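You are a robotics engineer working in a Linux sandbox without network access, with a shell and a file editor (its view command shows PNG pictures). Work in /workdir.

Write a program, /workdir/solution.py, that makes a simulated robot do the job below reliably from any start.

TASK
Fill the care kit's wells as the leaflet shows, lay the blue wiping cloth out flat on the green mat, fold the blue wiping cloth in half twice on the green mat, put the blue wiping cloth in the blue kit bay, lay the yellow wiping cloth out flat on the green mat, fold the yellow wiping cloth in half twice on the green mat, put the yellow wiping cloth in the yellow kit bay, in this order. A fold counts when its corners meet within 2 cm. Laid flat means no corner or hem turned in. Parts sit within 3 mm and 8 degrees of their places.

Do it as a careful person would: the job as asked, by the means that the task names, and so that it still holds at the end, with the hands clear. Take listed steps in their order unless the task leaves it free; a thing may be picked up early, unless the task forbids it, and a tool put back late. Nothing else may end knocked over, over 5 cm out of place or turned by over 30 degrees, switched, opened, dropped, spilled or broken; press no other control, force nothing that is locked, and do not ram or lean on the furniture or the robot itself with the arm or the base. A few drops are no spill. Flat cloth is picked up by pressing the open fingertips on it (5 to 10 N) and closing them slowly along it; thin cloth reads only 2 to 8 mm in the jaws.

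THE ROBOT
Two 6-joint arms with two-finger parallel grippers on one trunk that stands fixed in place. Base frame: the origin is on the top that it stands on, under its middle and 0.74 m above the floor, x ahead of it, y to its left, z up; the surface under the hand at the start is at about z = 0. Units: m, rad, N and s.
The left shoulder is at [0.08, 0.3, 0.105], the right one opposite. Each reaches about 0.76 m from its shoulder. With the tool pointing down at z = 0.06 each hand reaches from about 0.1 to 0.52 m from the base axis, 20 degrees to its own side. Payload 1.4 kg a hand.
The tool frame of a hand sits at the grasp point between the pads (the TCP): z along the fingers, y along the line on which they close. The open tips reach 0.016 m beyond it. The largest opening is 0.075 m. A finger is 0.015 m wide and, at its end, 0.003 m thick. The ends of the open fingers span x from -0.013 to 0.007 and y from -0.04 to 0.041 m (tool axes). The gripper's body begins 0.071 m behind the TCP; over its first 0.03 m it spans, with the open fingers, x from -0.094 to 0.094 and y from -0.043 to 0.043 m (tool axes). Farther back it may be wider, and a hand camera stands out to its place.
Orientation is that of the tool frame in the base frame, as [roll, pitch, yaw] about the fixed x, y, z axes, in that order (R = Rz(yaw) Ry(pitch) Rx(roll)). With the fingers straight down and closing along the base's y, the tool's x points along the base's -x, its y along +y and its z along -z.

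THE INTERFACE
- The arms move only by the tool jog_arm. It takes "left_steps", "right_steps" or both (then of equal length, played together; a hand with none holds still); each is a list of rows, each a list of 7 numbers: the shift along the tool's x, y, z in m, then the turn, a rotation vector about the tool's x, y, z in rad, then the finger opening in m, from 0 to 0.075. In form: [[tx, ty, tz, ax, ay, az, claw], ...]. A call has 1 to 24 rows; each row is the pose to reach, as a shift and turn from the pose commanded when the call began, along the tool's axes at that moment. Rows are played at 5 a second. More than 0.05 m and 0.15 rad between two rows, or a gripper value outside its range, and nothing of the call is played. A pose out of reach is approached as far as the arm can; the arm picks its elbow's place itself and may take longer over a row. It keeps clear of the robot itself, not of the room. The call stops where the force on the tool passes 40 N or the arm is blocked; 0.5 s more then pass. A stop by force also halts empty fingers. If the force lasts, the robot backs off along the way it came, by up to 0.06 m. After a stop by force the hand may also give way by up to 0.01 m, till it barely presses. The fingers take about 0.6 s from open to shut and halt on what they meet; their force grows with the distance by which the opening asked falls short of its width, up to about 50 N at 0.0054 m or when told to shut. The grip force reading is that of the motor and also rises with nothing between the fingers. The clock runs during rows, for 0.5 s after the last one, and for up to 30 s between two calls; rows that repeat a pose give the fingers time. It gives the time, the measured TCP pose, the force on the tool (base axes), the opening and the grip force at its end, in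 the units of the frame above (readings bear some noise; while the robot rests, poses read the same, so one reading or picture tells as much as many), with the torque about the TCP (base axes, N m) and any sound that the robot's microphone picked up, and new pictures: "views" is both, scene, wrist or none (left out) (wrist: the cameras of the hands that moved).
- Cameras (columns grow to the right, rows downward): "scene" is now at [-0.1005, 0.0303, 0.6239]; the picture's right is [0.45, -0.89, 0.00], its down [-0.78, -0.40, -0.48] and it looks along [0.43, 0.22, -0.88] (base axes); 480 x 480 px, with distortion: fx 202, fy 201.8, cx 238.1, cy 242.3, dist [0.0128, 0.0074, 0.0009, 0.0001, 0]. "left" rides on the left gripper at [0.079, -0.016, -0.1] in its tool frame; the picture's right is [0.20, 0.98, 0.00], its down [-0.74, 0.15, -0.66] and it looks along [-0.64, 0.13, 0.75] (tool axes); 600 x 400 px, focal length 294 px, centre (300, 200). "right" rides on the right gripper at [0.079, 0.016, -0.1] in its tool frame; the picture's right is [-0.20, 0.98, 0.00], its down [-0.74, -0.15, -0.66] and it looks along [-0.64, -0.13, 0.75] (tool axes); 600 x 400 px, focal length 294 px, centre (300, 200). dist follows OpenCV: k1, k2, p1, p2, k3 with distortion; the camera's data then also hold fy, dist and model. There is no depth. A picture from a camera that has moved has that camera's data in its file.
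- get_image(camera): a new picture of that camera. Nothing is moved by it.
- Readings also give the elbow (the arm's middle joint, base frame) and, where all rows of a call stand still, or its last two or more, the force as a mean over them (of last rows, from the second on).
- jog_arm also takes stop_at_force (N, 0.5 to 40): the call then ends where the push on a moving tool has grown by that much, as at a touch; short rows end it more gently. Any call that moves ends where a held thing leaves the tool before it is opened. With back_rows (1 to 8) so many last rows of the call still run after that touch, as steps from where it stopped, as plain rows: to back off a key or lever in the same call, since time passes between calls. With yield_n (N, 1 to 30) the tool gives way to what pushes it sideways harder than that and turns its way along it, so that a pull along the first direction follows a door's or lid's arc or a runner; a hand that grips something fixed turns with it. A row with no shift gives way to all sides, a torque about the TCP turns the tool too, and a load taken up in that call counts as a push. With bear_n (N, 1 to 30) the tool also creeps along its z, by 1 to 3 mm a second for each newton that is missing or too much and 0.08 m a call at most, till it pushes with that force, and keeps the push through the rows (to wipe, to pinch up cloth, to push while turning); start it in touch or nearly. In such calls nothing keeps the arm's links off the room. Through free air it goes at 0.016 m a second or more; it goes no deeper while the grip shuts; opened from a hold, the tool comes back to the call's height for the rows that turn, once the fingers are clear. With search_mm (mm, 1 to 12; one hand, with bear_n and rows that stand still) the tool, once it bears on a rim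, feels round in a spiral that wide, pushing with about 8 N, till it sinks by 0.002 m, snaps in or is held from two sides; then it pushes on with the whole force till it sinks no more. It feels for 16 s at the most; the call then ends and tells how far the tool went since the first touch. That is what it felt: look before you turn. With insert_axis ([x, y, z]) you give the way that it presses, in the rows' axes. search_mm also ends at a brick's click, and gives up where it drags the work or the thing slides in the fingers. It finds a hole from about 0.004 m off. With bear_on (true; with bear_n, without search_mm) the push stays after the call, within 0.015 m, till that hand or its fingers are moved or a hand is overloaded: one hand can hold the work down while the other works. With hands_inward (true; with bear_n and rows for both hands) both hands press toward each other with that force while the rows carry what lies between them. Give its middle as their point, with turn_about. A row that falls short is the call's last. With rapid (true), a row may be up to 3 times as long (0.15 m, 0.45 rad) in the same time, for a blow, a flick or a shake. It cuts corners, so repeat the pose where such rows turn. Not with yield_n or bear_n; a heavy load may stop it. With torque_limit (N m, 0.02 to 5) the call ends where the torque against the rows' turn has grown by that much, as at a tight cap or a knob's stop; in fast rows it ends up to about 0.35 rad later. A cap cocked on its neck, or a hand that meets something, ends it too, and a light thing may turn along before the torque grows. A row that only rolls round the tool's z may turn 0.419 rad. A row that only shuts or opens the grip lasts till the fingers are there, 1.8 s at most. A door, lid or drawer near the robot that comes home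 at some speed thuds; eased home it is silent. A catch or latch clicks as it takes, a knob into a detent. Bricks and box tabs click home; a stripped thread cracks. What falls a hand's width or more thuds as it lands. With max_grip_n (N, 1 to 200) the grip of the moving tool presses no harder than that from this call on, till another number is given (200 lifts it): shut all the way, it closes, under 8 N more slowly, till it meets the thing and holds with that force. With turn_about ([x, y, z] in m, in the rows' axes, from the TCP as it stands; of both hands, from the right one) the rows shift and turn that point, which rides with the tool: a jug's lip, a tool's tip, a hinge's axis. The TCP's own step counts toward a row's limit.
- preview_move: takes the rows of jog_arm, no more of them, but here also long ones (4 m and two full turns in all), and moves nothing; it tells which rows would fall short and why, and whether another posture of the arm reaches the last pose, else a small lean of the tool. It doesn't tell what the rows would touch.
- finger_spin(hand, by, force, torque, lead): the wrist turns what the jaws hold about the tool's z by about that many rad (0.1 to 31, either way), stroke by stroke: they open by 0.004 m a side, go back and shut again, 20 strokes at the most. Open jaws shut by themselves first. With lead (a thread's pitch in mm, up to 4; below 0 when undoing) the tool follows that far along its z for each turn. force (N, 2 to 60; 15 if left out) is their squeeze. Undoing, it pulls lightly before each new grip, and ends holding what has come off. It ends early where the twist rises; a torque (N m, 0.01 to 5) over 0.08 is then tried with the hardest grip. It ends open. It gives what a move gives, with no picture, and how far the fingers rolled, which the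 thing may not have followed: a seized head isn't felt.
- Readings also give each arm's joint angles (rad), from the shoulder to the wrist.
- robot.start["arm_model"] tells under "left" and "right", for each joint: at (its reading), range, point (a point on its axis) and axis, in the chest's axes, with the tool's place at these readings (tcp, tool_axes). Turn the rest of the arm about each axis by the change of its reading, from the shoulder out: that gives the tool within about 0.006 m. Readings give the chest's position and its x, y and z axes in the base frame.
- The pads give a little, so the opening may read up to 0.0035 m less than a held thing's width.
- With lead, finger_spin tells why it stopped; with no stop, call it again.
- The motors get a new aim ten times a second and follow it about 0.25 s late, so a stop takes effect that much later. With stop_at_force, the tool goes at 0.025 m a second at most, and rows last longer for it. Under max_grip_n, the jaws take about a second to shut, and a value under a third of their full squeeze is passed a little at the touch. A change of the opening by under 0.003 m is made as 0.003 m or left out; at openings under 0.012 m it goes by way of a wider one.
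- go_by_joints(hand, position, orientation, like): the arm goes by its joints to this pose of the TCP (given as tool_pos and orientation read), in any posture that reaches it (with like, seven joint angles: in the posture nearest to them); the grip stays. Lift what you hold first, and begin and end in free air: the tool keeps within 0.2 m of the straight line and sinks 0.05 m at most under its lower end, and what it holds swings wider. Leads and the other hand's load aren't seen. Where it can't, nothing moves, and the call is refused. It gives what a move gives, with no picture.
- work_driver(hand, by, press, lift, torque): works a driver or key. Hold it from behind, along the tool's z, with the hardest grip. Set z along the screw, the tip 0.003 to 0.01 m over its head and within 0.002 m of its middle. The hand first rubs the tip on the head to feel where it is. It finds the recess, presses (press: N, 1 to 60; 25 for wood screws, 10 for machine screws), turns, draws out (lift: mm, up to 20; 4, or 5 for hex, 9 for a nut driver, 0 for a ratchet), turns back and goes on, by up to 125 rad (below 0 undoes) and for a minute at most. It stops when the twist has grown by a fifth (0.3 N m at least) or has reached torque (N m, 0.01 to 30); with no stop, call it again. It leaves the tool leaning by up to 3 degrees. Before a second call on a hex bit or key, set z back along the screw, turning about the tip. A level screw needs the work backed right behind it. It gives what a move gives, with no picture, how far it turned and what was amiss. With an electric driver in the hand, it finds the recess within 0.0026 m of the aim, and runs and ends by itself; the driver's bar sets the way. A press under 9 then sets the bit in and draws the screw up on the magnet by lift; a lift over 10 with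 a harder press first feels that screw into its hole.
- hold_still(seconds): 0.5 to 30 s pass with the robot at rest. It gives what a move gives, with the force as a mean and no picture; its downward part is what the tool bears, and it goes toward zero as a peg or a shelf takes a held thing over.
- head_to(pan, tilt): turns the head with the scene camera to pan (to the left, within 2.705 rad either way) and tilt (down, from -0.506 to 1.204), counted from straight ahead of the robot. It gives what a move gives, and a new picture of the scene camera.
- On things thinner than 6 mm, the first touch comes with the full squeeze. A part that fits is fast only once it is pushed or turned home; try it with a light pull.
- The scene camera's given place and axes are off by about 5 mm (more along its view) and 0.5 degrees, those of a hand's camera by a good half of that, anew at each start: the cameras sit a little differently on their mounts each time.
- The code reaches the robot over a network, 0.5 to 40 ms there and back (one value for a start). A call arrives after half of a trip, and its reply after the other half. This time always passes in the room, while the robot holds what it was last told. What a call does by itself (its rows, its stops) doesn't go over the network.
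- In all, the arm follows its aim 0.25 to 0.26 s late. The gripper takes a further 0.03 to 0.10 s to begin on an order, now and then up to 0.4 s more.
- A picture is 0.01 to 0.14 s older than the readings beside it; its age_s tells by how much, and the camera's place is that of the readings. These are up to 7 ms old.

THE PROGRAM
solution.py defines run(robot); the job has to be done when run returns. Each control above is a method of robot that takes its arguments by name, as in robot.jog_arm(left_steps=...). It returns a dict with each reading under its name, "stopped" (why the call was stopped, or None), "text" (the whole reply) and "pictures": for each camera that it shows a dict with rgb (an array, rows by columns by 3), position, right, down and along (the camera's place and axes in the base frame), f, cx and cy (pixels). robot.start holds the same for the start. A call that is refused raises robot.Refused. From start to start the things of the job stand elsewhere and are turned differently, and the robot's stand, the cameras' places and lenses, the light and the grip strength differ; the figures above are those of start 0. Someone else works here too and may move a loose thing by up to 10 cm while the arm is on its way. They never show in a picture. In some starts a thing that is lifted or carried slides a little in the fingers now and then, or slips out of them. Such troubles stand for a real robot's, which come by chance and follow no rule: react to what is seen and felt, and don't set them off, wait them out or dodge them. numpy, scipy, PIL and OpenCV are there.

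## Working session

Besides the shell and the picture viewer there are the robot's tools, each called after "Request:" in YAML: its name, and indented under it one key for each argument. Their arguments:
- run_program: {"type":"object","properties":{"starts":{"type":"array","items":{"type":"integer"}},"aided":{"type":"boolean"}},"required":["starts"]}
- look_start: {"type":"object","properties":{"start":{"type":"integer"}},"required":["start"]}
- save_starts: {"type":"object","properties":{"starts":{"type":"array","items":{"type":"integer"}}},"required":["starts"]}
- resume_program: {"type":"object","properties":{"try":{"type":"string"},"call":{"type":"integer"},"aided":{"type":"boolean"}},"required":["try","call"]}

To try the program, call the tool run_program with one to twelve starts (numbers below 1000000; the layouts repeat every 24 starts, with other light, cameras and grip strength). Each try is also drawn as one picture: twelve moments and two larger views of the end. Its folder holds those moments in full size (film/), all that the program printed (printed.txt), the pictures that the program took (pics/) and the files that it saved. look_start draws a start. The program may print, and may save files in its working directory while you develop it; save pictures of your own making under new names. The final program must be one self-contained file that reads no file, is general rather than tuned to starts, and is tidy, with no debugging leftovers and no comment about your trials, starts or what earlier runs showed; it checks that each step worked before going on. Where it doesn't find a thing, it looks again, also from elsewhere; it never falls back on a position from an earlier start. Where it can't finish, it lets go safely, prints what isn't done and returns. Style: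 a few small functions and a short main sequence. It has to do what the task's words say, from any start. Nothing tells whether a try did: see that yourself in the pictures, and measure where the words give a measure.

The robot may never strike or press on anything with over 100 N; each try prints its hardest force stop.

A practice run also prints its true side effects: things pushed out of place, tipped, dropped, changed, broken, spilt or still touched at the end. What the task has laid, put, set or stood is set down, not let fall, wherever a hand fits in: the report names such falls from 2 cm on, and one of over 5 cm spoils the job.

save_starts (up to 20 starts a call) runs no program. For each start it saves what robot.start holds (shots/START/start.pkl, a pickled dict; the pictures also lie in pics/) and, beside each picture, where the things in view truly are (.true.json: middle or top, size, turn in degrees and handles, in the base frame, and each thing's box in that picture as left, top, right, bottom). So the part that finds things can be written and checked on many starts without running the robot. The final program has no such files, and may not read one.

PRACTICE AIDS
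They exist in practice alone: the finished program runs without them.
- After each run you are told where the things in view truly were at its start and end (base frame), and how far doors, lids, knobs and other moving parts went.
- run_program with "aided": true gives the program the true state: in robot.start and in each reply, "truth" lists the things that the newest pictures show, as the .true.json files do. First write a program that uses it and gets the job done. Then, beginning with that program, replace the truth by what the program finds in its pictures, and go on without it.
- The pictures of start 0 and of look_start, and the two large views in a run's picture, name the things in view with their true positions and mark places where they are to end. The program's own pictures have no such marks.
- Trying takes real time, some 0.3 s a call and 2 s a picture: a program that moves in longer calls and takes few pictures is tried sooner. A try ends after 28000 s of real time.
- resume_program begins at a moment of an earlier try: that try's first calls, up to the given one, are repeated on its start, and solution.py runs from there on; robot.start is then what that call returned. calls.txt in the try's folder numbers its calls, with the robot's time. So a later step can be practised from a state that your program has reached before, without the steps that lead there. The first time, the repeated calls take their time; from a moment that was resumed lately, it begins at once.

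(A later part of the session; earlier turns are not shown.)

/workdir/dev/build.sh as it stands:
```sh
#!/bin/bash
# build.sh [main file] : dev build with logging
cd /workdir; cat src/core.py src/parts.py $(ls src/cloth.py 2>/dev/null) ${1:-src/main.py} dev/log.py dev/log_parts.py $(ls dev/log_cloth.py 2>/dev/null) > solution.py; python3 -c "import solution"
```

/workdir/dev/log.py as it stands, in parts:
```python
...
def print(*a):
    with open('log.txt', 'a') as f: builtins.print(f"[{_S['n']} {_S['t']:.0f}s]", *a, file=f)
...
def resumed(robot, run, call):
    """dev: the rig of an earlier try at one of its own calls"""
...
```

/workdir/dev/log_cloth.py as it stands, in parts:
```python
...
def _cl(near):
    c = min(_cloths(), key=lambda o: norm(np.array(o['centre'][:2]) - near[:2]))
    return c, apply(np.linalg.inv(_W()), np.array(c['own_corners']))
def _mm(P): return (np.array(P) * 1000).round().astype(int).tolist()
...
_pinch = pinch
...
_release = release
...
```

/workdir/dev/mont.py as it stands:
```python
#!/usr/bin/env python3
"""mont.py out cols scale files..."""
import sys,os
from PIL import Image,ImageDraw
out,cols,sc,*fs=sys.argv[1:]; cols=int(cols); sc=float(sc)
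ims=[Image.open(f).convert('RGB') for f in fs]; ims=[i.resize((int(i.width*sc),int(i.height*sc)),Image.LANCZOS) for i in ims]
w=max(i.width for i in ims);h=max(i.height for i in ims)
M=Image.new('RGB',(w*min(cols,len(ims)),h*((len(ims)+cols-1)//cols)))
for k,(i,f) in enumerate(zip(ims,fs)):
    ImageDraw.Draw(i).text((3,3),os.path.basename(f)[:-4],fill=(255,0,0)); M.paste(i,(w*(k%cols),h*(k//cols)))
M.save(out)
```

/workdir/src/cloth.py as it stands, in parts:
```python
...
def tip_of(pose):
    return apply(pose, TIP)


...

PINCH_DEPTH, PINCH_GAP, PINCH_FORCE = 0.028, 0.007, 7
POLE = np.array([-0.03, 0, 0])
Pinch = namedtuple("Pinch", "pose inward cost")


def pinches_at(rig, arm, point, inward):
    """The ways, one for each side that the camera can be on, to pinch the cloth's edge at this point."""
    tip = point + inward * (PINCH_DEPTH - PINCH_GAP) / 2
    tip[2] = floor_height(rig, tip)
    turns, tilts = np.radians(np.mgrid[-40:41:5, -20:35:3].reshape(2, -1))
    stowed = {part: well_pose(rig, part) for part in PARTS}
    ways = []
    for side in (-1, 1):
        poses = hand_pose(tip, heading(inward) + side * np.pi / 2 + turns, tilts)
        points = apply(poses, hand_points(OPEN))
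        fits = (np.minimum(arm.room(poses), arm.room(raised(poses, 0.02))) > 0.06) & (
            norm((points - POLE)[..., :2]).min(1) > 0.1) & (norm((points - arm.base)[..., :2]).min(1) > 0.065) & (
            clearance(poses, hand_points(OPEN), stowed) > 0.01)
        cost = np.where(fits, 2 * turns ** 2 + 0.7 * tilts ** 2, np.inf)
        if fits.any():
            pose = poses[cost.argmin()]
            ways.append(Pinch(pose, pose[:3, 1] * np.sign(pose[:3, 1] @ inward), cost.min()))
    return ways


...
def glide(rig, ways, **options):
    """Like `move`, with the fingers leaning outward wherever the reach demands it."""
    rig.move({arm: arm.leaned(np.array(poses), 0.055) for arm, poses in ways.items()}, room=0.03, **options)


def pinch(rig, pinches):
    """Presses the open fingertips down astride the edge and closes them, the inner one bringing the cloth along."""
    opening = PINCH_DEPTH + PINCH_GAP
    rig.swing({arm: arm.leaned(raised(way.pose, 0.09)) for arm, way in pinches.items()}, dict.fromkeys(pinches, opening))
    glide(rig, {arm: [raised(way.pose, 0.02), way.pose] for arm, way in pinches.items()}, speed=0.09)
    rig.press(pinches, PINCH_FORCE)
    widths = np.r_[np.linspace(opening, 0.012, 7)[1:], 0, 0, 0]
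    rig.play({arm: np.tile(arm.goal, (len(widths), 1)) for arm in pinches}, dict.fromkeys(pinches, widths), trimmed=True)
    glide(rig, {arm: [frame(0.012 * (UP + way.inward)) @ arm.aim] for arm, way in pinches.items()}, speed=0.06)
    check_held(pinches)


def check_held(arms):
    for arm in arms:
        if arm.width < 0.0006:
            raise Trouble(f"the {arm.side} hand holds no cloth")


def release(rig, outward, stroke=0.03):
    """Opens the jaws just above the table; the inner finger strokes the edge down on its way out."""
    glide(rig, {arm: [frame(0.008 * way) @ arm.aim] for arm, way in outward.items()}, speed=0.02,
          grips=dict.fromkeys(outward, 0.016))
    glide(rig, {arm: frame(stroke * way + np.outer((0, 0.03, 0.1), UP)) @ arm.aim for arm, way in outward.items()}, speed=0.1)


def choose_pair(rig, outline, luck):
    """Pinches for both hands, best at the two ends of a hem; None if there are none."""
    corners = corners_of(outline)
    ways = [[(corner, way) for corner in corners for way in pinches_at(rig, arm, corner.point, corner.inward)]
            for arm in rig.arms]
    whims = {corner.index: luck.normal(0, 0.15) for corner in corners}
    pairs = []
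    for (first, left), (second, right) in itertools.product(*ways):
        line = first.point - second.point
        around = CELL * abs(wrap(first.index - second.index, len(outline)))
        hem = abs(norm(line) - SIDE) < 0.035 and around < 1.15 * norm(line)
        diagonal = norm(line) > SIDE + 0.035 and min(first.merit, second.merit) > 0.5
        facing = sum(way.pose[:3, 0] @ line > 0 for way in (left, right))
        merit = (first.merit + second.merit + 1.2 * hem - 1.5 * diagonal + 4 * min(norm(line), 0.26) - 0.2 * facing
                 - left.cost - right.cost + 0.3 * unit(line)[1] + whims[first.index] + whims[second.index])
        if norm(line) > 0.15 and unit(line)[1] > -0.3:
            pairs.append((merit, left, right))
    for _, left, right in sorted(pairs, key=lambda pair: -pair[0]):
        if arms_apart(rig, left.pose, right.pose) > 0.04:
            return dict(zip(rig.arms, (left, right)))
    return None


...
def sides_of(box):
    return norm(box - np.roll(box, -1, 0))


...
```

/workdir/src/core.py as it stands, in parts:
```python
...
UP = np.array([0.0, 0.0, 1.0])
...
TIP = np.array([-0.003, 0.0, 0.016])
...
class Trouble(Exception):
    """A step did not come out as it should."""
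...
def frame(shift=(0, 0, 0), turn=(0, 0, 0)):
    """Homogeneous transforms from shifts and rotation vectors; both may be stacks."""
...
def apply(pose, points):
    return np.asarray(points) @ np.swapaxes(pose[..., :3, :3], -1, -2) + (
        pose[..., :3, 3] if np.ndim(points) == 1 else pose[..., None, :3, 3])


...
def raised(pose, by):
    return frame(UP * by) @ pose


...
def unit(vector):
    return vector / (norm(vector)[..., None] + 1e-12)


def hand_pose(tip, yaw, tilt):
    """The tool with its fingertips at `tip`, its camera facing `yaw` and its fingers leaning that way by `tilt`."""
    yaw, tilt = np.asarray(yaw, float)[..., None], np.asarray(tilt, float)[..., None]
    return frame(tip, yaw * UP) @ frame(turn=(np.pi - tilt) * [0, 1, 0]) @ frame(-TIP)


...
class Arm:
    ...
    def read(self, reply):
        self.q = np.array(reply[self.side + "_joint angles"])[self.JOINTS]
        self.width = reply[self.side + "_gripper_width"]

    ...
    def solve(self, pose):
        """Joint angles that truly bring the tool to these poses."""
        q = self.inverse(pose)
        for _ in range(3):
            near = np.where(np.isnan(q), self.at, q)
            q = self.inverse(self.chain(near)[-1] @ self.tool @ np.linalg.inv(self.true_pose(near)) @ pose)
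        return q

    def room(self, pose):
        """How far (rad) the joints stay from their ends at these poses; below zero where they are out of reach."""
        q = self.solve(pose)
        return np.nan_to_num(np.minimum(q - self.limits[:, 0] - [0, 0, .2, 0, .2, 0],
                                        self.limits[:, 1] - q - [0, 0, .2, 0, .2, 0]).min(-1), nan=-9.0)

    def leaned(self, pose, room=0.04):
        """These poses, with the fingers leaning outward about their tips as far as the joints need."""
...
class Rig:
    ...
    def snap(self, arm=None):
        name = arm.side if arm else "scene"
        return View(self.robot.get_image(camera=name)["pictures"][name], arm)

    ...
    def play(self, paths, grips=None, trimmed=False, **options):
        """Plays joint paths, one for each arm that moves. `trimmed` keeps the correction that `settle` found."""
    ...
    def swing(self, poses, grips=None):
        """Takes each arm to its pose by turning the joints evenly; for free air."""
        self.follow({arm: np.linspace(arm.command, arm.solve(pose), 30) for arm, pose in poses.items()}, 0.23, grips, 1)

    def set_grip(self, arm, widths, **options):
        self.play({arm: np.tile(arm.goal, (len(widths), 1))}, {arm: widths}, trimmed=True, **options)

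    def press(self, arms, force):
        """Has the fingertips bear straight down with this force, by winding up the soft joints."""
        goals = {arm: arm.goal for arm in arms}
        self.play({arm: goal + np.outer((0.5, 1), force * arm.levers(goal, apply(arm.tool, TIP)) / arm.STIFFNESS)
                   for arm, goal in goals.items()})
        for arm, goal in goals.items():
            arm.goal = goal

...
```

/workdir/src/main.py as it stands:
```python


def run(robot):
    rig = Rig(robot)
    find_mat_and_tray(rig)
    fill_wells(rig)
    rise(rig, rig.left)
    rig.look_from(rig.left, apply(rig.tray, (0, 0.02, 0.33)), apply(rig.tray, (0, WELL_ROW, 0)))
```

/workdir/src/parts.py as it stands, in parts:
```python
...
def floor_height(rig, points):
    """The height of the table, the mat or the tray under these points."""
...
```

View /workdir/tmp/a.png

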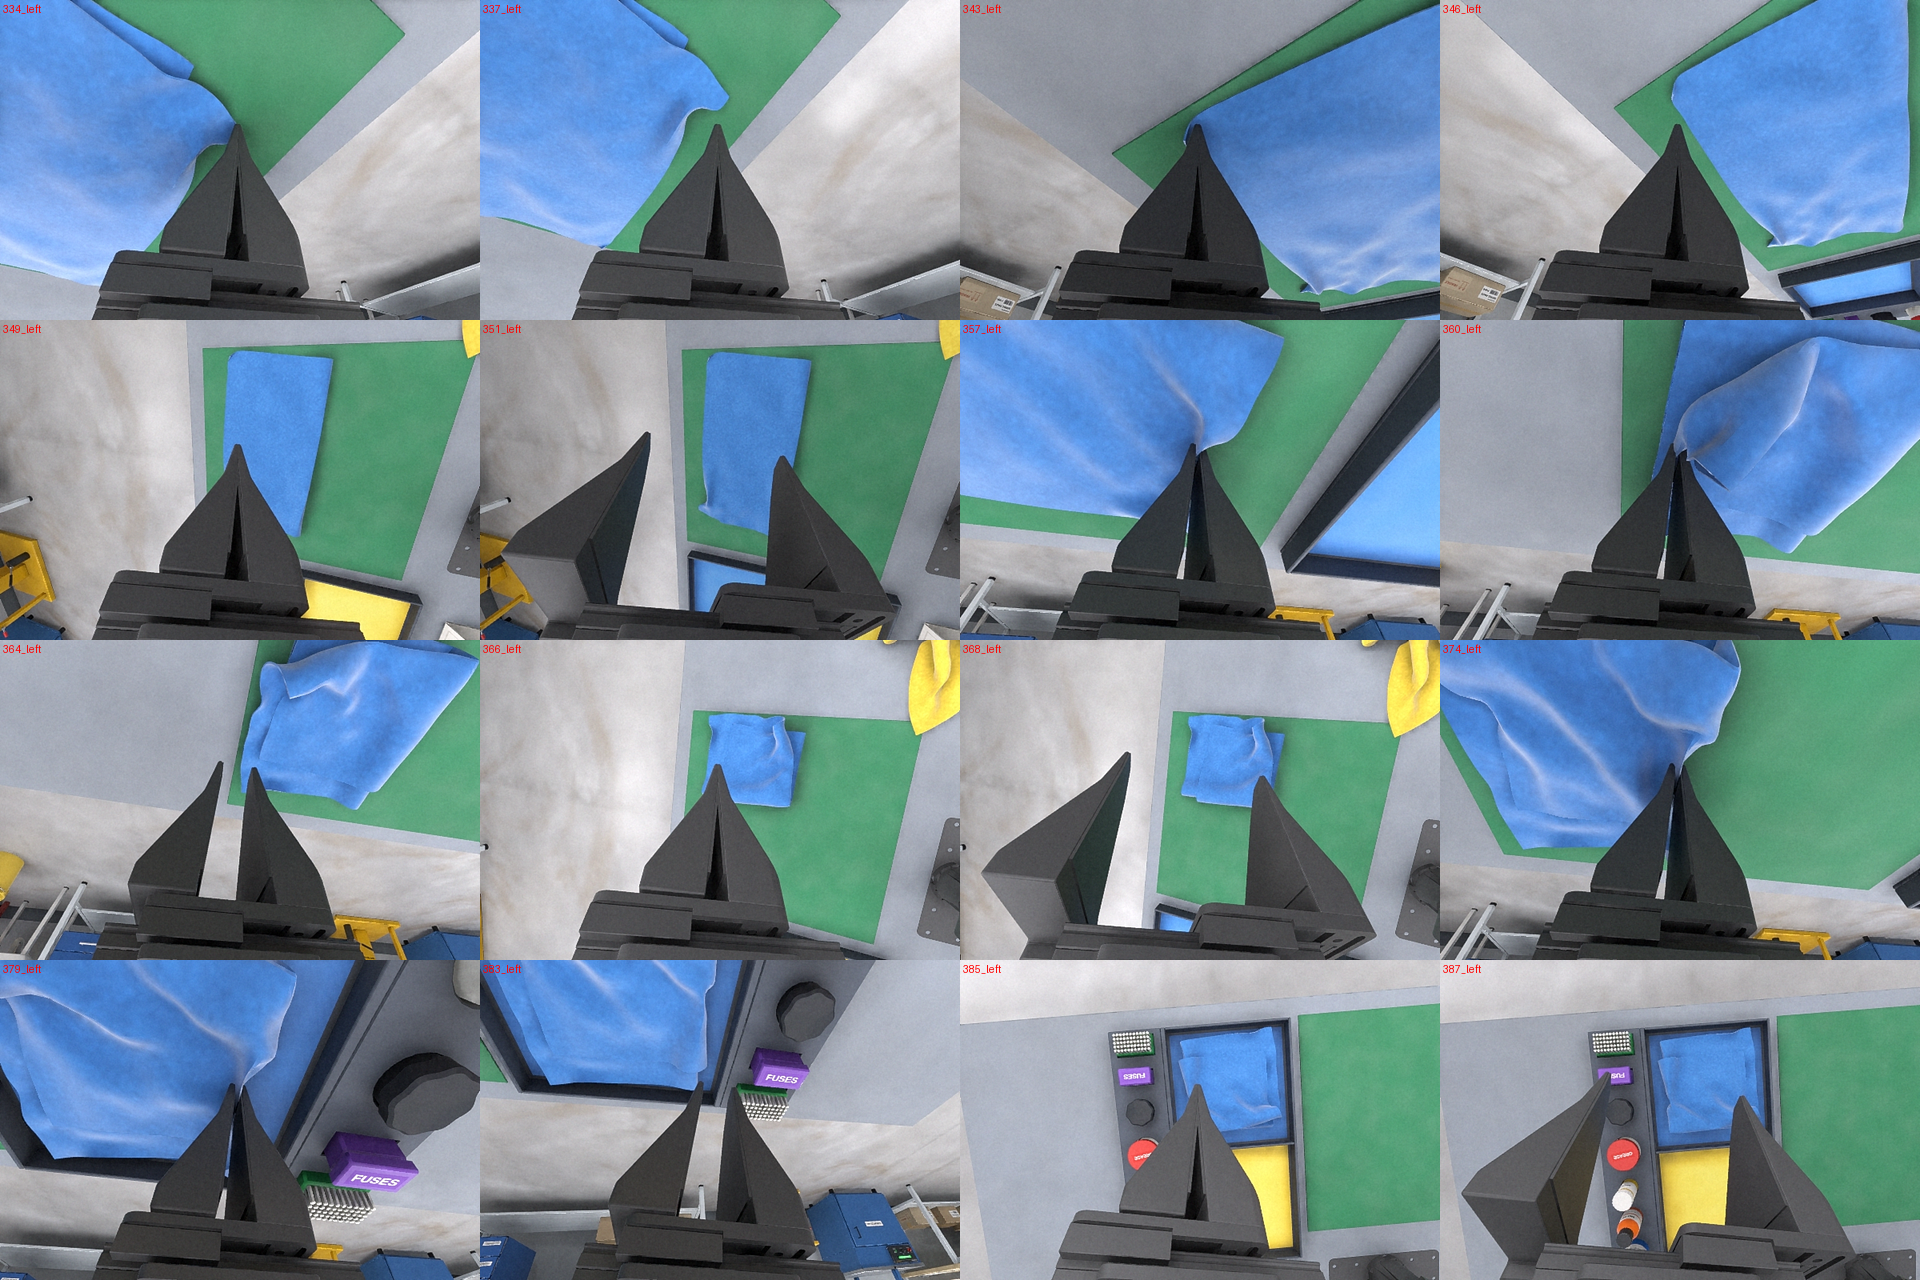

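```bash
cd /workdir
cat > dev/pv.py <<'E'


def pinch_v(rig, spots, depth, gap, slide, roll, force=7, rows=6):
    """spots: arm -> (edge point, inward dir, yaw). slide: 1 inner fixed, -1 outer fixed; roll>0: outer finger lower"""
    poses = {}; depth /= 1000; gap /= 1000; opening = depth + gap; roll = np.radians(roll)
    for arm, (p, inw, yaw) in spots.items():
        tip = p + inw * (depth - gap) / 2; tip[2] = floor_height(rig, tip) + opening / 2 * np.sin(roll)
        ps = frame(tip, np.cross(inw, UP) * roll) @ hand_pose(0 * UP, yaw, np.radians(np.arange(0, 40.)))
        poses[arm] = ps[(np.minimum(arm.room(ps), arm.room(raised(ps, .02))) > .06).argmax()]
    rig.swing({arm: arm.leaned(raised(pose, 0.05)) for arm, pose in poses.items()}, dict.fromkeys(poses, opening))
    glide(rig, {arm: [pose] for arm, pose in poses.items()}, speed=0.1)
    rig.press(poses, force)
    widths = np.r_[np.arange(opening, 0.0119, -.004)[1:], 0, 0, 0, 0]; true = np.r_[widths[:-4], .008, .004, .003, .003]
    rig.play({arm: arm.solve(frame(np.outer(opening - true, (slide * spots[arm][1] - UP * np.sin(roll)) / 2)) @ pose)
              for arm, pose in poses.items()}, dict.fromkeys(poses, widths), trimmed=True)
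E
cat dev/pv.py - > dev/m_c7.py <<'E'


def run(robot):
    rig = resumed(robot, '019_start1', 284); L, R = rig.arms
    rig.snap(); P = _cl(np.array((.38, .22)))[1]
    for k, var in enumerate(((28, 7, 1, 4), (28, 7, 1, 0), (20, 5, 1, 0), (20, 5, 1, 4), (22, 5, 1, 10), (22, 5, 1, 20), (14, 6, 1, 3), (20, 5, .5, 0), (20, 5, .5, 4), (14, 6, 0, 3))):
        s = 1 if k % 2 == 0 else -1
        p = np.array((.385, P[1, 1] + .004 if s > 0 else P[2, 1] + .001, 0))
        try:
            pinch_v(rig, {L: (p, np.array((0, -s, 0.)), 0)}, *var); at = _mm(tip_of(L.pose) - p); rig.snap(L)
            glide(rig, {L: [hand_pose(p + (0, -s * .05, .06), 0, 0)]}); rig.snap(); Q = _cl(np.array((.38, .22)))[1]; w = L.width
            glide(rig, {L: [hand_pose(p + (0, -s * var[0] / 1000, .008), 0, 0)]})
        except Trouble as t: print(var, t)
        _release(rig, {L: np.array((0, s, 0.))}); rig.snap(); N = _cl(np.array((.38, .22)))[1]
        print(var, s, 'at', at, 'w', w, 'lifted z', _mm(Q[:, 2]), 'dy', _mm((Q - P)[:, 1]), 'back', _mm((N - P)[:, :2])); P = N
E
dev/build.sh dev/m_c7.py && python3 dev/dry.py | tail -2
```

```text
[288 5s] END real 0 cpu 0 pics 1
numpy/linalg/_linalg.py:2431: RuntimeWarning: invalid value encountered in det
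  r = _umath_linalg.det(a, signature=signature)
```

Request:
resume_program:
  try: "019_start1"
  call: 284
  aided: true

```text
start 1: the program ran to its end; ended at 525 s after 111 calls; force stops 0; side effects: none; picture: runs/022_start1/film.png
truly, at the start (base frame, m): cleaner bottle middle [0.227, 0.339, 0.057], turned 70.0 degrees; defoamer bottle middle [0.196, 0.184, 0.045], turned 86.0 degrees; test strip tube middle [0.369, 0.28, 0.039], turned 98.0 degrees; grease pot middle [0.315, 0.38, 0.024], turned 90.0 degrees; drain stopper middle [0.379, 0.145, 0.022], turned 88.0 degrees; fuse case middle [0.228, 0.254, 0.025], turned 106.0 degrees; hand brush middle [0.302, 0.147, 0.024], turned 74.0 degrees; wiping cloth middle [0.378, -0.049, 0.019], its own corners [[0.423, -0.158, 0.024], [0.366, -0.081, 0.001], [0.276, 0.072, 0.003], [0.41, -0.138, 0.039]], 25% lying open; green mat top [0.335, 0.25, 0.002], turned 90.0 degrees; blue kit bay top [0.412, 0.555, 0.004], turned 90.0 degrees; wiping cloth middle [0.166, -0.065, 0.016], its own corners [[0.281, -0.098, 0.003], [0.185, -0.076, 0.001], [0.16, 0.085, 0.011], [0.046, -0.073, 0.003]], 30% lying open; yellow kit bay top [0.218, 0.555, 0.004], turned 90.0 degrees; care kit tray middle [0.315, 0.597, 0.012], turned 90.0 degrees
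truly, at the end (base frame, m): cleaner bottle middle [0.153, 0.696, 0.059], turned 90.0 degrees; defoamer bottle middle [0.211, 0.697, 0.047], turned 116.0 degrees; test strip tube middle [0.261, 0.697, 0.041], turned 128.0 degrees; grease pot middle [0.32, 0.697, 0.026], turned 100.0 degrees; drain stopper middle [0.385, 0.697, 0.024], turned -172.0 degrees; fuse case middle [0.438, 0.697, 0.027], turned 90.0 degrees; hand brush middle [0.487, 0.697, 0.026], turned 90.0 degrees; wiping cloth middle [0.392, 0.234, 0.006], its own corners [[0.469, 0.371, 0.003], [0.445, 0.377, 0.003], [0.442, 0.086, 0.003], [0.458, 0.098, 0.008]], 52% lying open; green mat top [0.335, 0.25, 0.002], turned 90.0 degrees; blue kit bay top [0.412, 0.555, 0.004], turned 90.0 degrees; wiping cloth middle [0.166, -0.066, 0.016], its own corners [[0.281, -0.098, 0.003], [0.185, -0.076, 0.001], [0.158, 0.085, 0.003], [0.045, -0.073, 0.004]], 30% lying open; yellow kit bay top [0.218, 0.555, 0.004], turned 90.0 degrees
```

```bash
cd /workdir && cat runs/022*/log.txt | cut -c1-200; python3 dev/mont.py tmp/a.png 5 0.6 $(ls runs/022*/pics/*png | grep -v scene | tail -10)
```

```text
[296 420s] (28, 7, 1, 4) 1 at [0, -13, 4] w 0.0022 lifted z [36, 54, 3, 12] dy [13, -23, -1, 13] back [[-6, 18], [-6, 6], [-1, -1], [-1, 13]]
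[307 432s] (28, 7, 1, 0) -1 at [0, 21, 3] w 0.0022 lifted z [7, 3, 3, 46] dy [-7, -1, -2, 8] back [[4, -7], [0, -1], [-3, -2], [-4, -5]]
[318 444s] (20, 5, 1, 0) 1 at [2, -14, 3] w 0.0014 lifted z [3, 3, 3, 11] dy [5, 0, 0, 2] back [[-2, 0], [3, 0], [0, 0], [0, 2]]
[329 455s] (20, 5, 1, 4) -1 at [-1, 13, 2] w 0.0018 lifted z [4, 3, 3, 31] dy [0, 0, 0, 17] back [[1, 0], [0, 0], [0, 0], [-10, 6]]
[340 467s] (22, 5, 1, 10) 1 at [5, -11, 5] w 0.0018 lifted z [11, 3, 3, 8] dy [7, 0, 1, 1] back [[-5, 4], [1, 0], [0, 1], [1, 1]]
[351 478s] (22, 5, 1, 20) -1 at [3, 4, 3] w 0.0 lifted z [3, 3, 3, 9] dy [0, 0, 1, 0] back [[0, 0], [0, 0], [-1, 1], [4, 0]]
[362 490s] (14, 6, 1, 3) 1 at [0, -9, 3] w 0.0007 lifted z [3, 3, 3, 10] dy [3, 0, 0, -1] back [[-2, 1], [1, 0], [0, 0], [3, -1]]
[373 501s] (20, 5, 0.5, 0) -1 at [0, 15, 3] w 0.0018 lifted z [3, 3, 3, 30] dy [0, 0, 0, 12] back [[0, 0], [0, 0], [0, 0], [-5, 3]]
[384 513s] (20, 5, 0.5, 4) 1 at [1, -9, 3] w 0.0018 lifted z [20, 3, 3, 7] dy [3, -1, 0, 0] back [[-7, 3], [0, 0], [0, 0], [1, 0]]
[395 525s] (14, 6, 0, 3) -1 at [-1, 5, 3] w 0.0 lifted z [3, 3, 3, 8] dy [0, 0, 0, 0] back [[0, 0], [0, 0], [0, 0], [2, 0]]
[395 525s] END real 304 cpu 2 pics 31
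```

View /workdir/tmp/a.png

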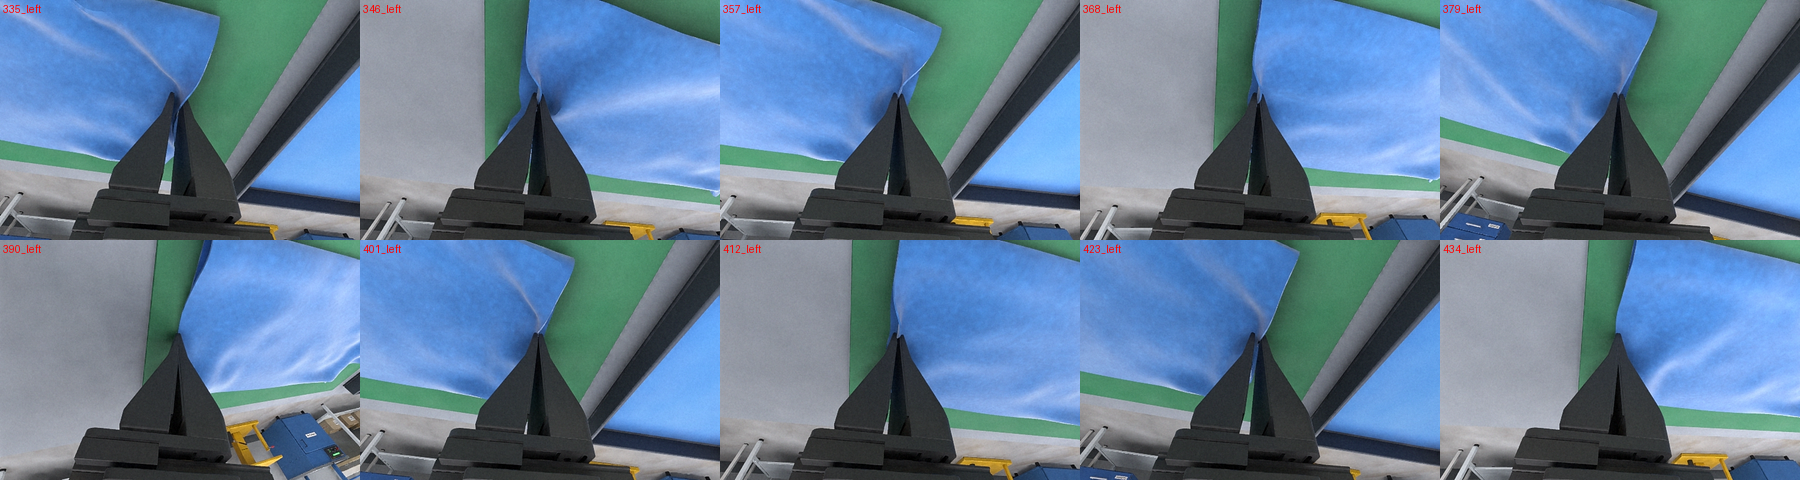

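```bash
cd /workdir && python3 - <<'E'
s=open('dev/m_c7.py').read()
a=s.index("enumerate(("); b=s.index(":\n        s = 1 if")
s=s[:a]+"enumerate(((45, 5, 1.3, 2), (45, 5, 1.3, 0), (68, 5, 1.2, 1), (78, -5, 1.2, 0), (30, 5, 1.6, 3, 14), (40, 5, 1.6, 2, 14), (52, 22, 0, 0, 7, 1), (42, 12, 0, 0, 10, 1), (36, 6, 0, 2), (36, 6, 0, 2)))"+s[b:]
s=s.replace("np.array((0, -s, 0.)), 0)}, *var)","np.array((0, -s, 0.)), np.pi / 2 * s * (len(var) > 5))}, *var)")
s=s.replace("(0, -s * .05, .06), 0, 0)","(0, -s * .06, .07), np.pi / 2 * s * (len(var) > 5), 0)").replace("(0, -s * var[0] / 1000, .008), 0, 0)","(0, -s * (var[0] if len(var) < 6 else 15) / 1000, .008), np.pi / 2 * s * (len(var) > 5), 0)")
s=s.replace("_release(rig, {L: np.array((0, s, 0.))})","rig.set_grip(L, [.06 if len(var) > 5 else .016]); _release(rig, {L: np.array((0, s, 0.))}, var[0] / 1000 + .01)")
open('dev/m_c7.py','w').write(s)
E
dev/build.sh dev/m_c7.py
```

```text
(no output)
```

Request:
resume_program:
  try: "019_start1"
  call: 284
  aided: true

```text
start 1: the program ran to its end; ended at 496 s after 67 calls; force stops 0; side effects: wj cloth blue is still touched; picture: runs/023_start1/film.png
truly, at the start (base frame, m): cleaner bottle middle [0.227, 0.339, 0.057], turned 70.0 degrees; defoamer bottle middle [0.196, 0.184, 0.045], turned 86.0 degrees; test strip tube middle [0.369, 0.28, 0.039], turned 98.0 degrees; grease pot middle [0.315, 0.38, 0.024], turned 90.0 degrees; drain stopper middle [0.379, 0.145, 0.022], turned 88.0 degrees; fuse case middle [0.228, 0.254, 0.025], turned 106.0 degrees; hand brush middle [0.302, 0.147, 0.024], turned 74.0 degrees; wiping cloth middle [0.378, -0.049, 0.019], its own corners [[0.423, -0.158, 0.024], [0.366, -0.081, 0.001], [0.276,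 0.072, 0.003], [0.41, -0.138, 0.039]], 25% lying open; green mat top [0.335, 0.25, 0.002], turned 90.0 degrees; blue kit bay top [0.412, 0.555, 0.004], turned 90.0 degrees; wiping cloth middle [0.166, -0.065, 0.016], its own corners [[0.281, -0.098, 0.003], [0.185, -0.076, 0.001], [0.16, 0.085, 0.011], [0.046, -0.073, 0.003]], 30% lying open; yellow kit bay top [0.218, 0.555, 0.004], turned 90.0 degrees; care kit tray middle [0.315, 0.597, 0.012], turned 90.0 degrees
truly, at the end (base frame, m): cleaner bottle middle [0.153, 0.696, 0.059], turned 90.0 degrees; defoamer bottle middle [0.211, 0.697, 0.047], turned 116.0 degrees; test strip tube middle [0.261, 0.697, 0.041], turned 128.0 degrees; grease pot middle [0.32, 0.697, 0.026], turned 100.0 degrees; drain stopper middle [0.385, 0.697, 0.024], turned -172.0 degrees; fuse case middle [0.438, 0.697, 0.027], turned 90.0 degrees; hand brush middle [0.487, 0.697, 0.026], turned 90.0 degrees; wiping cloth middle [0.392, 0.215, 0.009], its own corners [[0.44, 0.322, 0.003], [0.427, 0.322, 0.006], [0.415, 0.084, 0.005], [0.465, 0.114, 0.012]], 43% lying open; green mat top [0.335, 0.25, 0.002], turned 90.0 degrees; blue kit bay top [0.412, 0.555, 0.004], turned 90.0 degrees; wiping cloth middle [0.166, -0.066, 0.016], its own corners [[0.281, -0.098, 0.003], [0.185, -0.076, 0.001], [0.158, 0.085, 0.003], [0.045, -0.073, 0.004]], 30% lying open; yellow kit bay top [0.218, 0.555, 0.004], turned 90.0 degrees
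```

```bash
cd /workdir && cat runs/023*/log.txt | cut -c1-200; python3 dev/mont.py tmp/a.png 5 0.6 $(ls runs/023*/pics/*png | grep -v scene | tail -10)
```

```text
[297 422s] (45, 5, 1.3, 2) 1 at [0, -37, 3] w 0.0025 lifted z [65, 80, 3, 12] dy [-3, -54, 0, 10] back [[-11, 23], [-8, 2], [-6, 9], [1, 39]]
[309 441s] (45, 5, 1.3, 0) -1 at [3, 34, 3] w 0.0025 lifted z [3, 3, 80, 63] dy [0, 0, 43, 16] back [[1, 0], [0, 1], [-4, 0], [2, -7]]
[321 456s] (68, 5, 1.2, 1) 1 at [1, -51, 3] w 0.0047 lifted z [70, 80, 4, 12] dy [-23, -53, 5, 25] back [[0, 18], [-7, 32], [-8, 51], [-6, 69]]
[333 471s] (78, -5, 1.2, 0) -1 at [0, 68, 3] w 0.004 lifted z [3, 25, 72, 75] dy [4, -18, 36, 12] back [[-3, -41], [15, -67], [-10, -40], [-11, -68]]
[345 489s] (30, 5, 1.6, 3, 14) 1 at [-1, -22, 2] w 0.0025 lifted z [51, 56, 3, 3] dy [-28, -42, -30, 13] back [[-33, -30], [-19, -18], [11, -31], [12, 13]]
[350 496s] Traceback run:1268 > run:1207 > glide:1014 > move:461 > follow:455 > play:435 > jog:414 > call:1226 > call:67 > _answer:53 Refused('row 1 steps farther than a row can; nothing moved')
[350 496s] END real 296 cpu 1 pics 17
```

View /workdir/tmp/a.png

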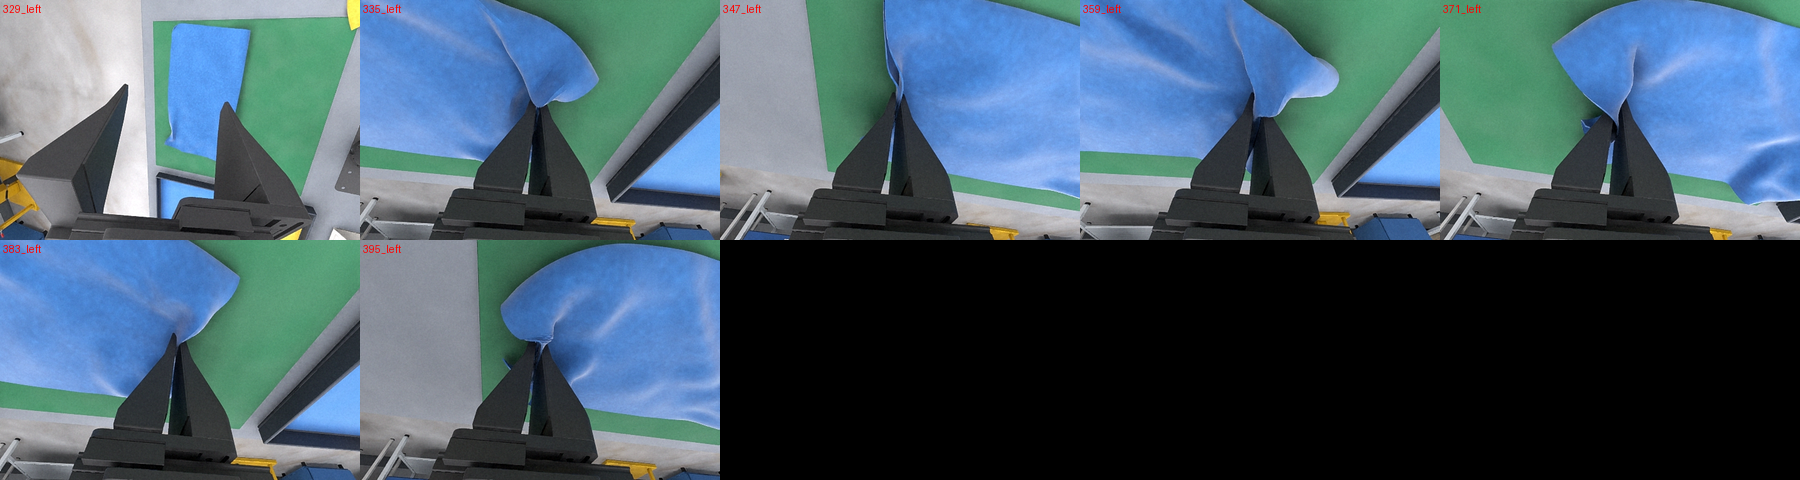

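```bash
cd /workdir
python3 - <<'E'
s=open('src/cloth.py').read()
s=s.replace("PINCH_DEPTH, PINCH_GAP, PINCH_FORCE = 0.028, 0.007, 7","CORNER_DEPTH, EDGE_DEPTH, PINCH_GAP, PINCH_FORCE = 0.03, 0.043, 0.007, 5")
s=s.replace('"pose inward cost"','"pose inward depth cost"').replace("def pinches_at(rig, arm, point, inward):","def pinches_at(rig, arm, point, inward, depth=CORNER_DEPTH):")
s=s.replace("(PINCH_DEPTH - PINCH_GAP) / 2","(depth - PINCH_GAP) / 2").replace("@ inward), cost.min()","@ inward), depth, cost.min()")
a=s.index("def pinch(rig"); b=s.index("def choose_pair")
s=s[:a]+'''def pinch(rig, pinches):
    """Presses the open fingertips down astride the edge. The inner one stays put while the outer one brings it up."""
    openings = {arm: way.depth + PINCH_GAP for arm, way in pinches.items()}
    rig.swing({arm: arm.leaned(raised(way.pose, 0.09)) for arm, way in pinches.items()}, openings)
    glide(rig, {arm: [raised(way.pose, 0.02), way.pose] for arm, way in pinches.items()}, speed=0.09)
    rig.press(pinches, PINCH_FORCE)
    lags = dict.fromkeys(pinches, 0.004)
    for shares in np.linspace(0, 1, 10)[1:].reshape(3, 3):
        widths = {arm: opening + shares * (0.012 - opening) for arm, opening in openings.items()}
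        slides = {arm: (openings[arm] - widths[arm]) / 2 for arm in pinches}
        rig.play({arm: arm.solve(frame(np.outer(slides[arm] + lags[arm], way.inward)) @ way.pose)
                  for arm, way in pinches.items()}, widths, trimmed=True)
        for arm, way in pinches.items():
            lags[arm] += 0.7 * (slides[arm][-1] - (tip_of(arm.pose) - tip_of(way.pose)) @ way.inward)
    rig.play({arm: np.tile(arm.goal, (4, 1)) for arm in pinches}, dict.fromkeys(pinches, 0), trimmed=True)
    glide(rig, {arm: [frame(0.012 * UP + way.inward * openings[arm] / 2) @ way.pose] for arm, way in pinches.items()},
          speed=0.06)
    check_held(pinches)


def check_held(arms):
    for arm in arms:
        if arm.width < 0.0006:
            raise Trouble(f"the {arm.side} hand holds no cloth")


def release(rig, outward, opening=0.03, pat=0.016):
    """Opens the jaws outward, just above the table. The inner finger then pats the edge down, `pat` farther out."""
    starts = {arm: arm.aim for arm in outward}

    def shift(*steps, **options):
        glide(rig, {arm: [frame((opening / 2 + out) * way + up * UP) @ starts[arm] for out, up in steps]
                    for arm, way in outward.items()}, **options)

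    shift((-opening / 2, 0), grips=dict.fromkeys(outward, opening), rest=1)
    if pat:
        shift((0, 0.006), (pat - 0.004, 0.012), (pat, -0.012), speed=0.05, rest=1)
    shift((pat, 0.02), (pat, 0.1), speed=0.1)


'''+s[b:]
open('src/cloth.py','w').write(s)
E
cat > dev/m_c9.py <<'E'


def run(robot):
    rig = resumed(robot, '018_start1', 263); L, R = rig.arms
    rig.snap(); P = _cl(np.array((.38, .22)))[1]
    for i, depth in ((1, .03), (2, .03), (0, .03), (3, .03), (1, .024), (2, .024), (1, .038), (2, .038)):
        inw = unit((P.mean(0) - P[i]) * [1, 1, 0])
        try:
            way = min(pinches_at(rig, L, P[i] - .001 * inw, inw, depth), key=lambda w: w.cost)
            _pinch(rig, {L: way}); rig.snap(L); rig.snap(); Q = _cl(np.array((.38, .22)))[1]
            print(i, depth, 'w', L.width, 'in tool', _mm(apply(np.linalg.inv(L.pose), Q[i]) - TIP), 'tip in', _mm((tip_of(L.pose) - P[i]) @ inw), 'others', _mm((Q - P) @ inw))
            low = raised(L.aim, -.007)
            glide(rig, {L: [frame(inw * .05 + UP * .08) @ low]}, rest=10); glide(rig, {L: [low]})
        except Trouble as t: print(i, depth, t)
        _release(rig, {L: -inw}); rig.snap(L); rig.snap(); N = _cl(np.array((.38, .22)))[1]
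        print('    back', _mm((N - P)[:, :2]), 'z', _mm(N[:, 2]), 'sides', _mm(sides_of(N))); P = N
E
dev/build.sh dev/m_c9.py; python3 dev/dry.py | tail -2
```

```text
[400 169s] END real 3 cpu 3 pics 33
```

Request:
resume_program:
  try: "018_start1"
  call: 263
  aided: true

```text
start 1: the program ran to its end; ended at 571 s after 129 calls; force stops 0; side effects: none; picture: runs/024_start1/film.png
truly, at the start (base frame, m): cleaner bottle middle [0.227, 0.339, 0.057], turned 70.0 degrees; defoamer bottle middle [0.196, 0.184, 0.045], turned 86.0 degrees; test strip tube middle [0.369, 0.28, 0.039], turned 98.0 degrees; grease pot middle [0.315, 0.38, 0.024], turned 90.0 degrees; drain stopper middle [0.379, 0.145, 0.022], turned 88.0 degrees; fuse case middle [0.228, 0.254, 0.025], turned 106.0 degrees; hand brush middle [0.302, 0.147, 0.024], turned 74.0 degrees; wiping cloth middle [0.378, -0.049, 0.019], its own corners [[0.423, -0.158, 0.024], [0.366, -0.081, 0.001], [0.276, 0.072, 0.003], [0.41, -0.138, 0.039]], 25% lying open; green mat top [0.335, 0.25, 0.002], turned 90.0 degrees; blue kit bay top [0.412, 0.555, 0.004], turned 90.0 degrees; wiping cloth middle [0.166, -0.065, 0.016], its own corners [[0.281, -0.098, 0.003], [0.185, -0.076, 0.001], [0.16, 0.085, 0.011], [0.046, -0.073, 0.003]], 30% lying open; yellow kit bay top [0.218, 0.555, 0.004], turned 90.0 degrees; care kit tray middle [0.315, 0.597, 0.012], turned 90.0 degrees
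truly, at the end (base frame, m): cleaner bottle middle [0.153, 0.696, 0.059], turned 90.0 degrees; defoamer bottle middle [0.211, 0.697, 0.047], turned 116.0 degrees; test strip tube middle [0.261, 0.697, 0.041], turned 128.0 degrees; grease pot middle [0.32, 0.697, 0.026], turned 100.0 degrees; drain stopper middle [0.385, 0.697, 0.024], turned -172.0 degrees; fuse case middle [0.438, 0.697, 0.027], turned 90.0 degrees; hand brush middle [0.487, 0.697, 0.026], turned 90.0 degrees; wiping cloth middle [0.317, 0.23, 0.005], its own corners [[0.183, 0.38, 0.01], [0.417, 0.329, 0.003], [0.437, 0.085, 0.003], [0.177, 0.1, 0.003]], 93% lying open; green mat top [0.335, 0.25, 0.002], turned 90.0 degrees; blue kit bay top [0.412, 0.555, 0.004], turned 90.0 degrees; wiping cloth middle [0.166, -0.066, 0.016], its own corners [[0.281, -0.098, 0.003], [0.185, -0.076, 0.001], [0.158, 0.085, 0.003], [0.045, -0.073, 0.004]], 30% lying open; yellow kit bay top [0.218, 0.555, 0.004], turned 90.0 degrees
```

```bash
cd /workdir && cat runs/024*/log.txt | cut -c1-200; cat > dev/crops.py <<'E'
"""crops.py cols scale files: crops around the fingertips -> tmp/a.png"""
import sys,cv2,numpy as np,os
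cols=int(sys.argv[1]); s=float(sys.argv[2]); ims=[]
for f in sys.argv[3:]:
    im=cv2.resize(cv2.imread(f)[0:240,160:440],None,fx=s,fy=s,interpolation=cv2.INTER_CUBIC); cv2.putText(im,os.path.basename(f)[:5],(2,12),0,.4,(0,0,255),1); ims.append(im)
ims+=[ims[0]*0]*(-len(ims)%cols)
cv2.imwrite('/workdir/tmp/a.png',np.vstack([np.hstack(ims[i:i+cols]) for i in range(0,len(ims),cols)]))
E
python3 dev/crops.py 6 1 $(ls runs/024*/pics/*png | grep -v scene | tail -16)
```

```text
[274 398s] 1 0.03 w 0.0022 in tool [1, 1, 1] tip in 30 others [0, 28, 0, 0]
[281 408s]     back [[0, 0], [-10, -15], [0, 0], [0, 0]] z [16, 3, 3, 6] sides [279, 278, 286, 283]
[289 426s] 2 0.03 the left hand holds no cloth
[294 431s]     back [[0, 0], [0, 0], [1, -1], [0, 0]] z [16, 3, 3, 6] sides [279, 279, 287, 283]
[304 447s] 0 0.03 w 0.0022 in tool [-8, 0, -13] tip in 28 others [28, 0, -4, -3]
[311 456s]     back [[2, 1], [0, 0], [-2, 3], [1, 5]] z [7, 3, 3, 6] sides [277, 276, 284, 279]
[321 468s] 3 0.03 w 0.0018 in tool [0, -1, -5] tip in 27 others [0, 0, 0, 25]
[328 477s]     back [[0, 0], [0, 0], [0, 0], [2, 2]] z [7, 3, 3, 3] sides [277, 276, 282, 277]
[338 494s] 1 0.024 w 0.0029 in tool [1, 1, 0] tip in 22 others [0, 21, 0, 0]
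[345 503s]     back [[0, 0], [-7, -2], [0, 0], [0, 0]] z [7, 3, 3, 3] sides [270, 274, 282, 277]
[353 515s] 2 0.024 the left hand holds no cloth
[358 520s]     back [[0, 0], [0, 0], [0, 0], [0, 0]] z [7, 3, 3, 3] sides [270, 274, 282, 277]
[368 536s] 1 0.038 w 0.0029 in tool [3, -6, 6] tip in 36 others [-3, 42, -1, 0]
[375 545s]     back [[2, 2], [-32, -21], [1, 1], [0, 0]] z [9, 4, 3, 3] sides [240, 255, 283, 279]
[385 562s] 2 0.038 w 0.0014 in tool [11, -13, 1] tip in 38 others [-1, -1, 26, -2]
[392 572s]     back [[1, 0], [0, -1], [-20, 7], [2, -1]] z [10, 3, 3, 3] sides [240, 245, 260, 280]
[392 572s] END real 436 cpu 3 pics 29
```

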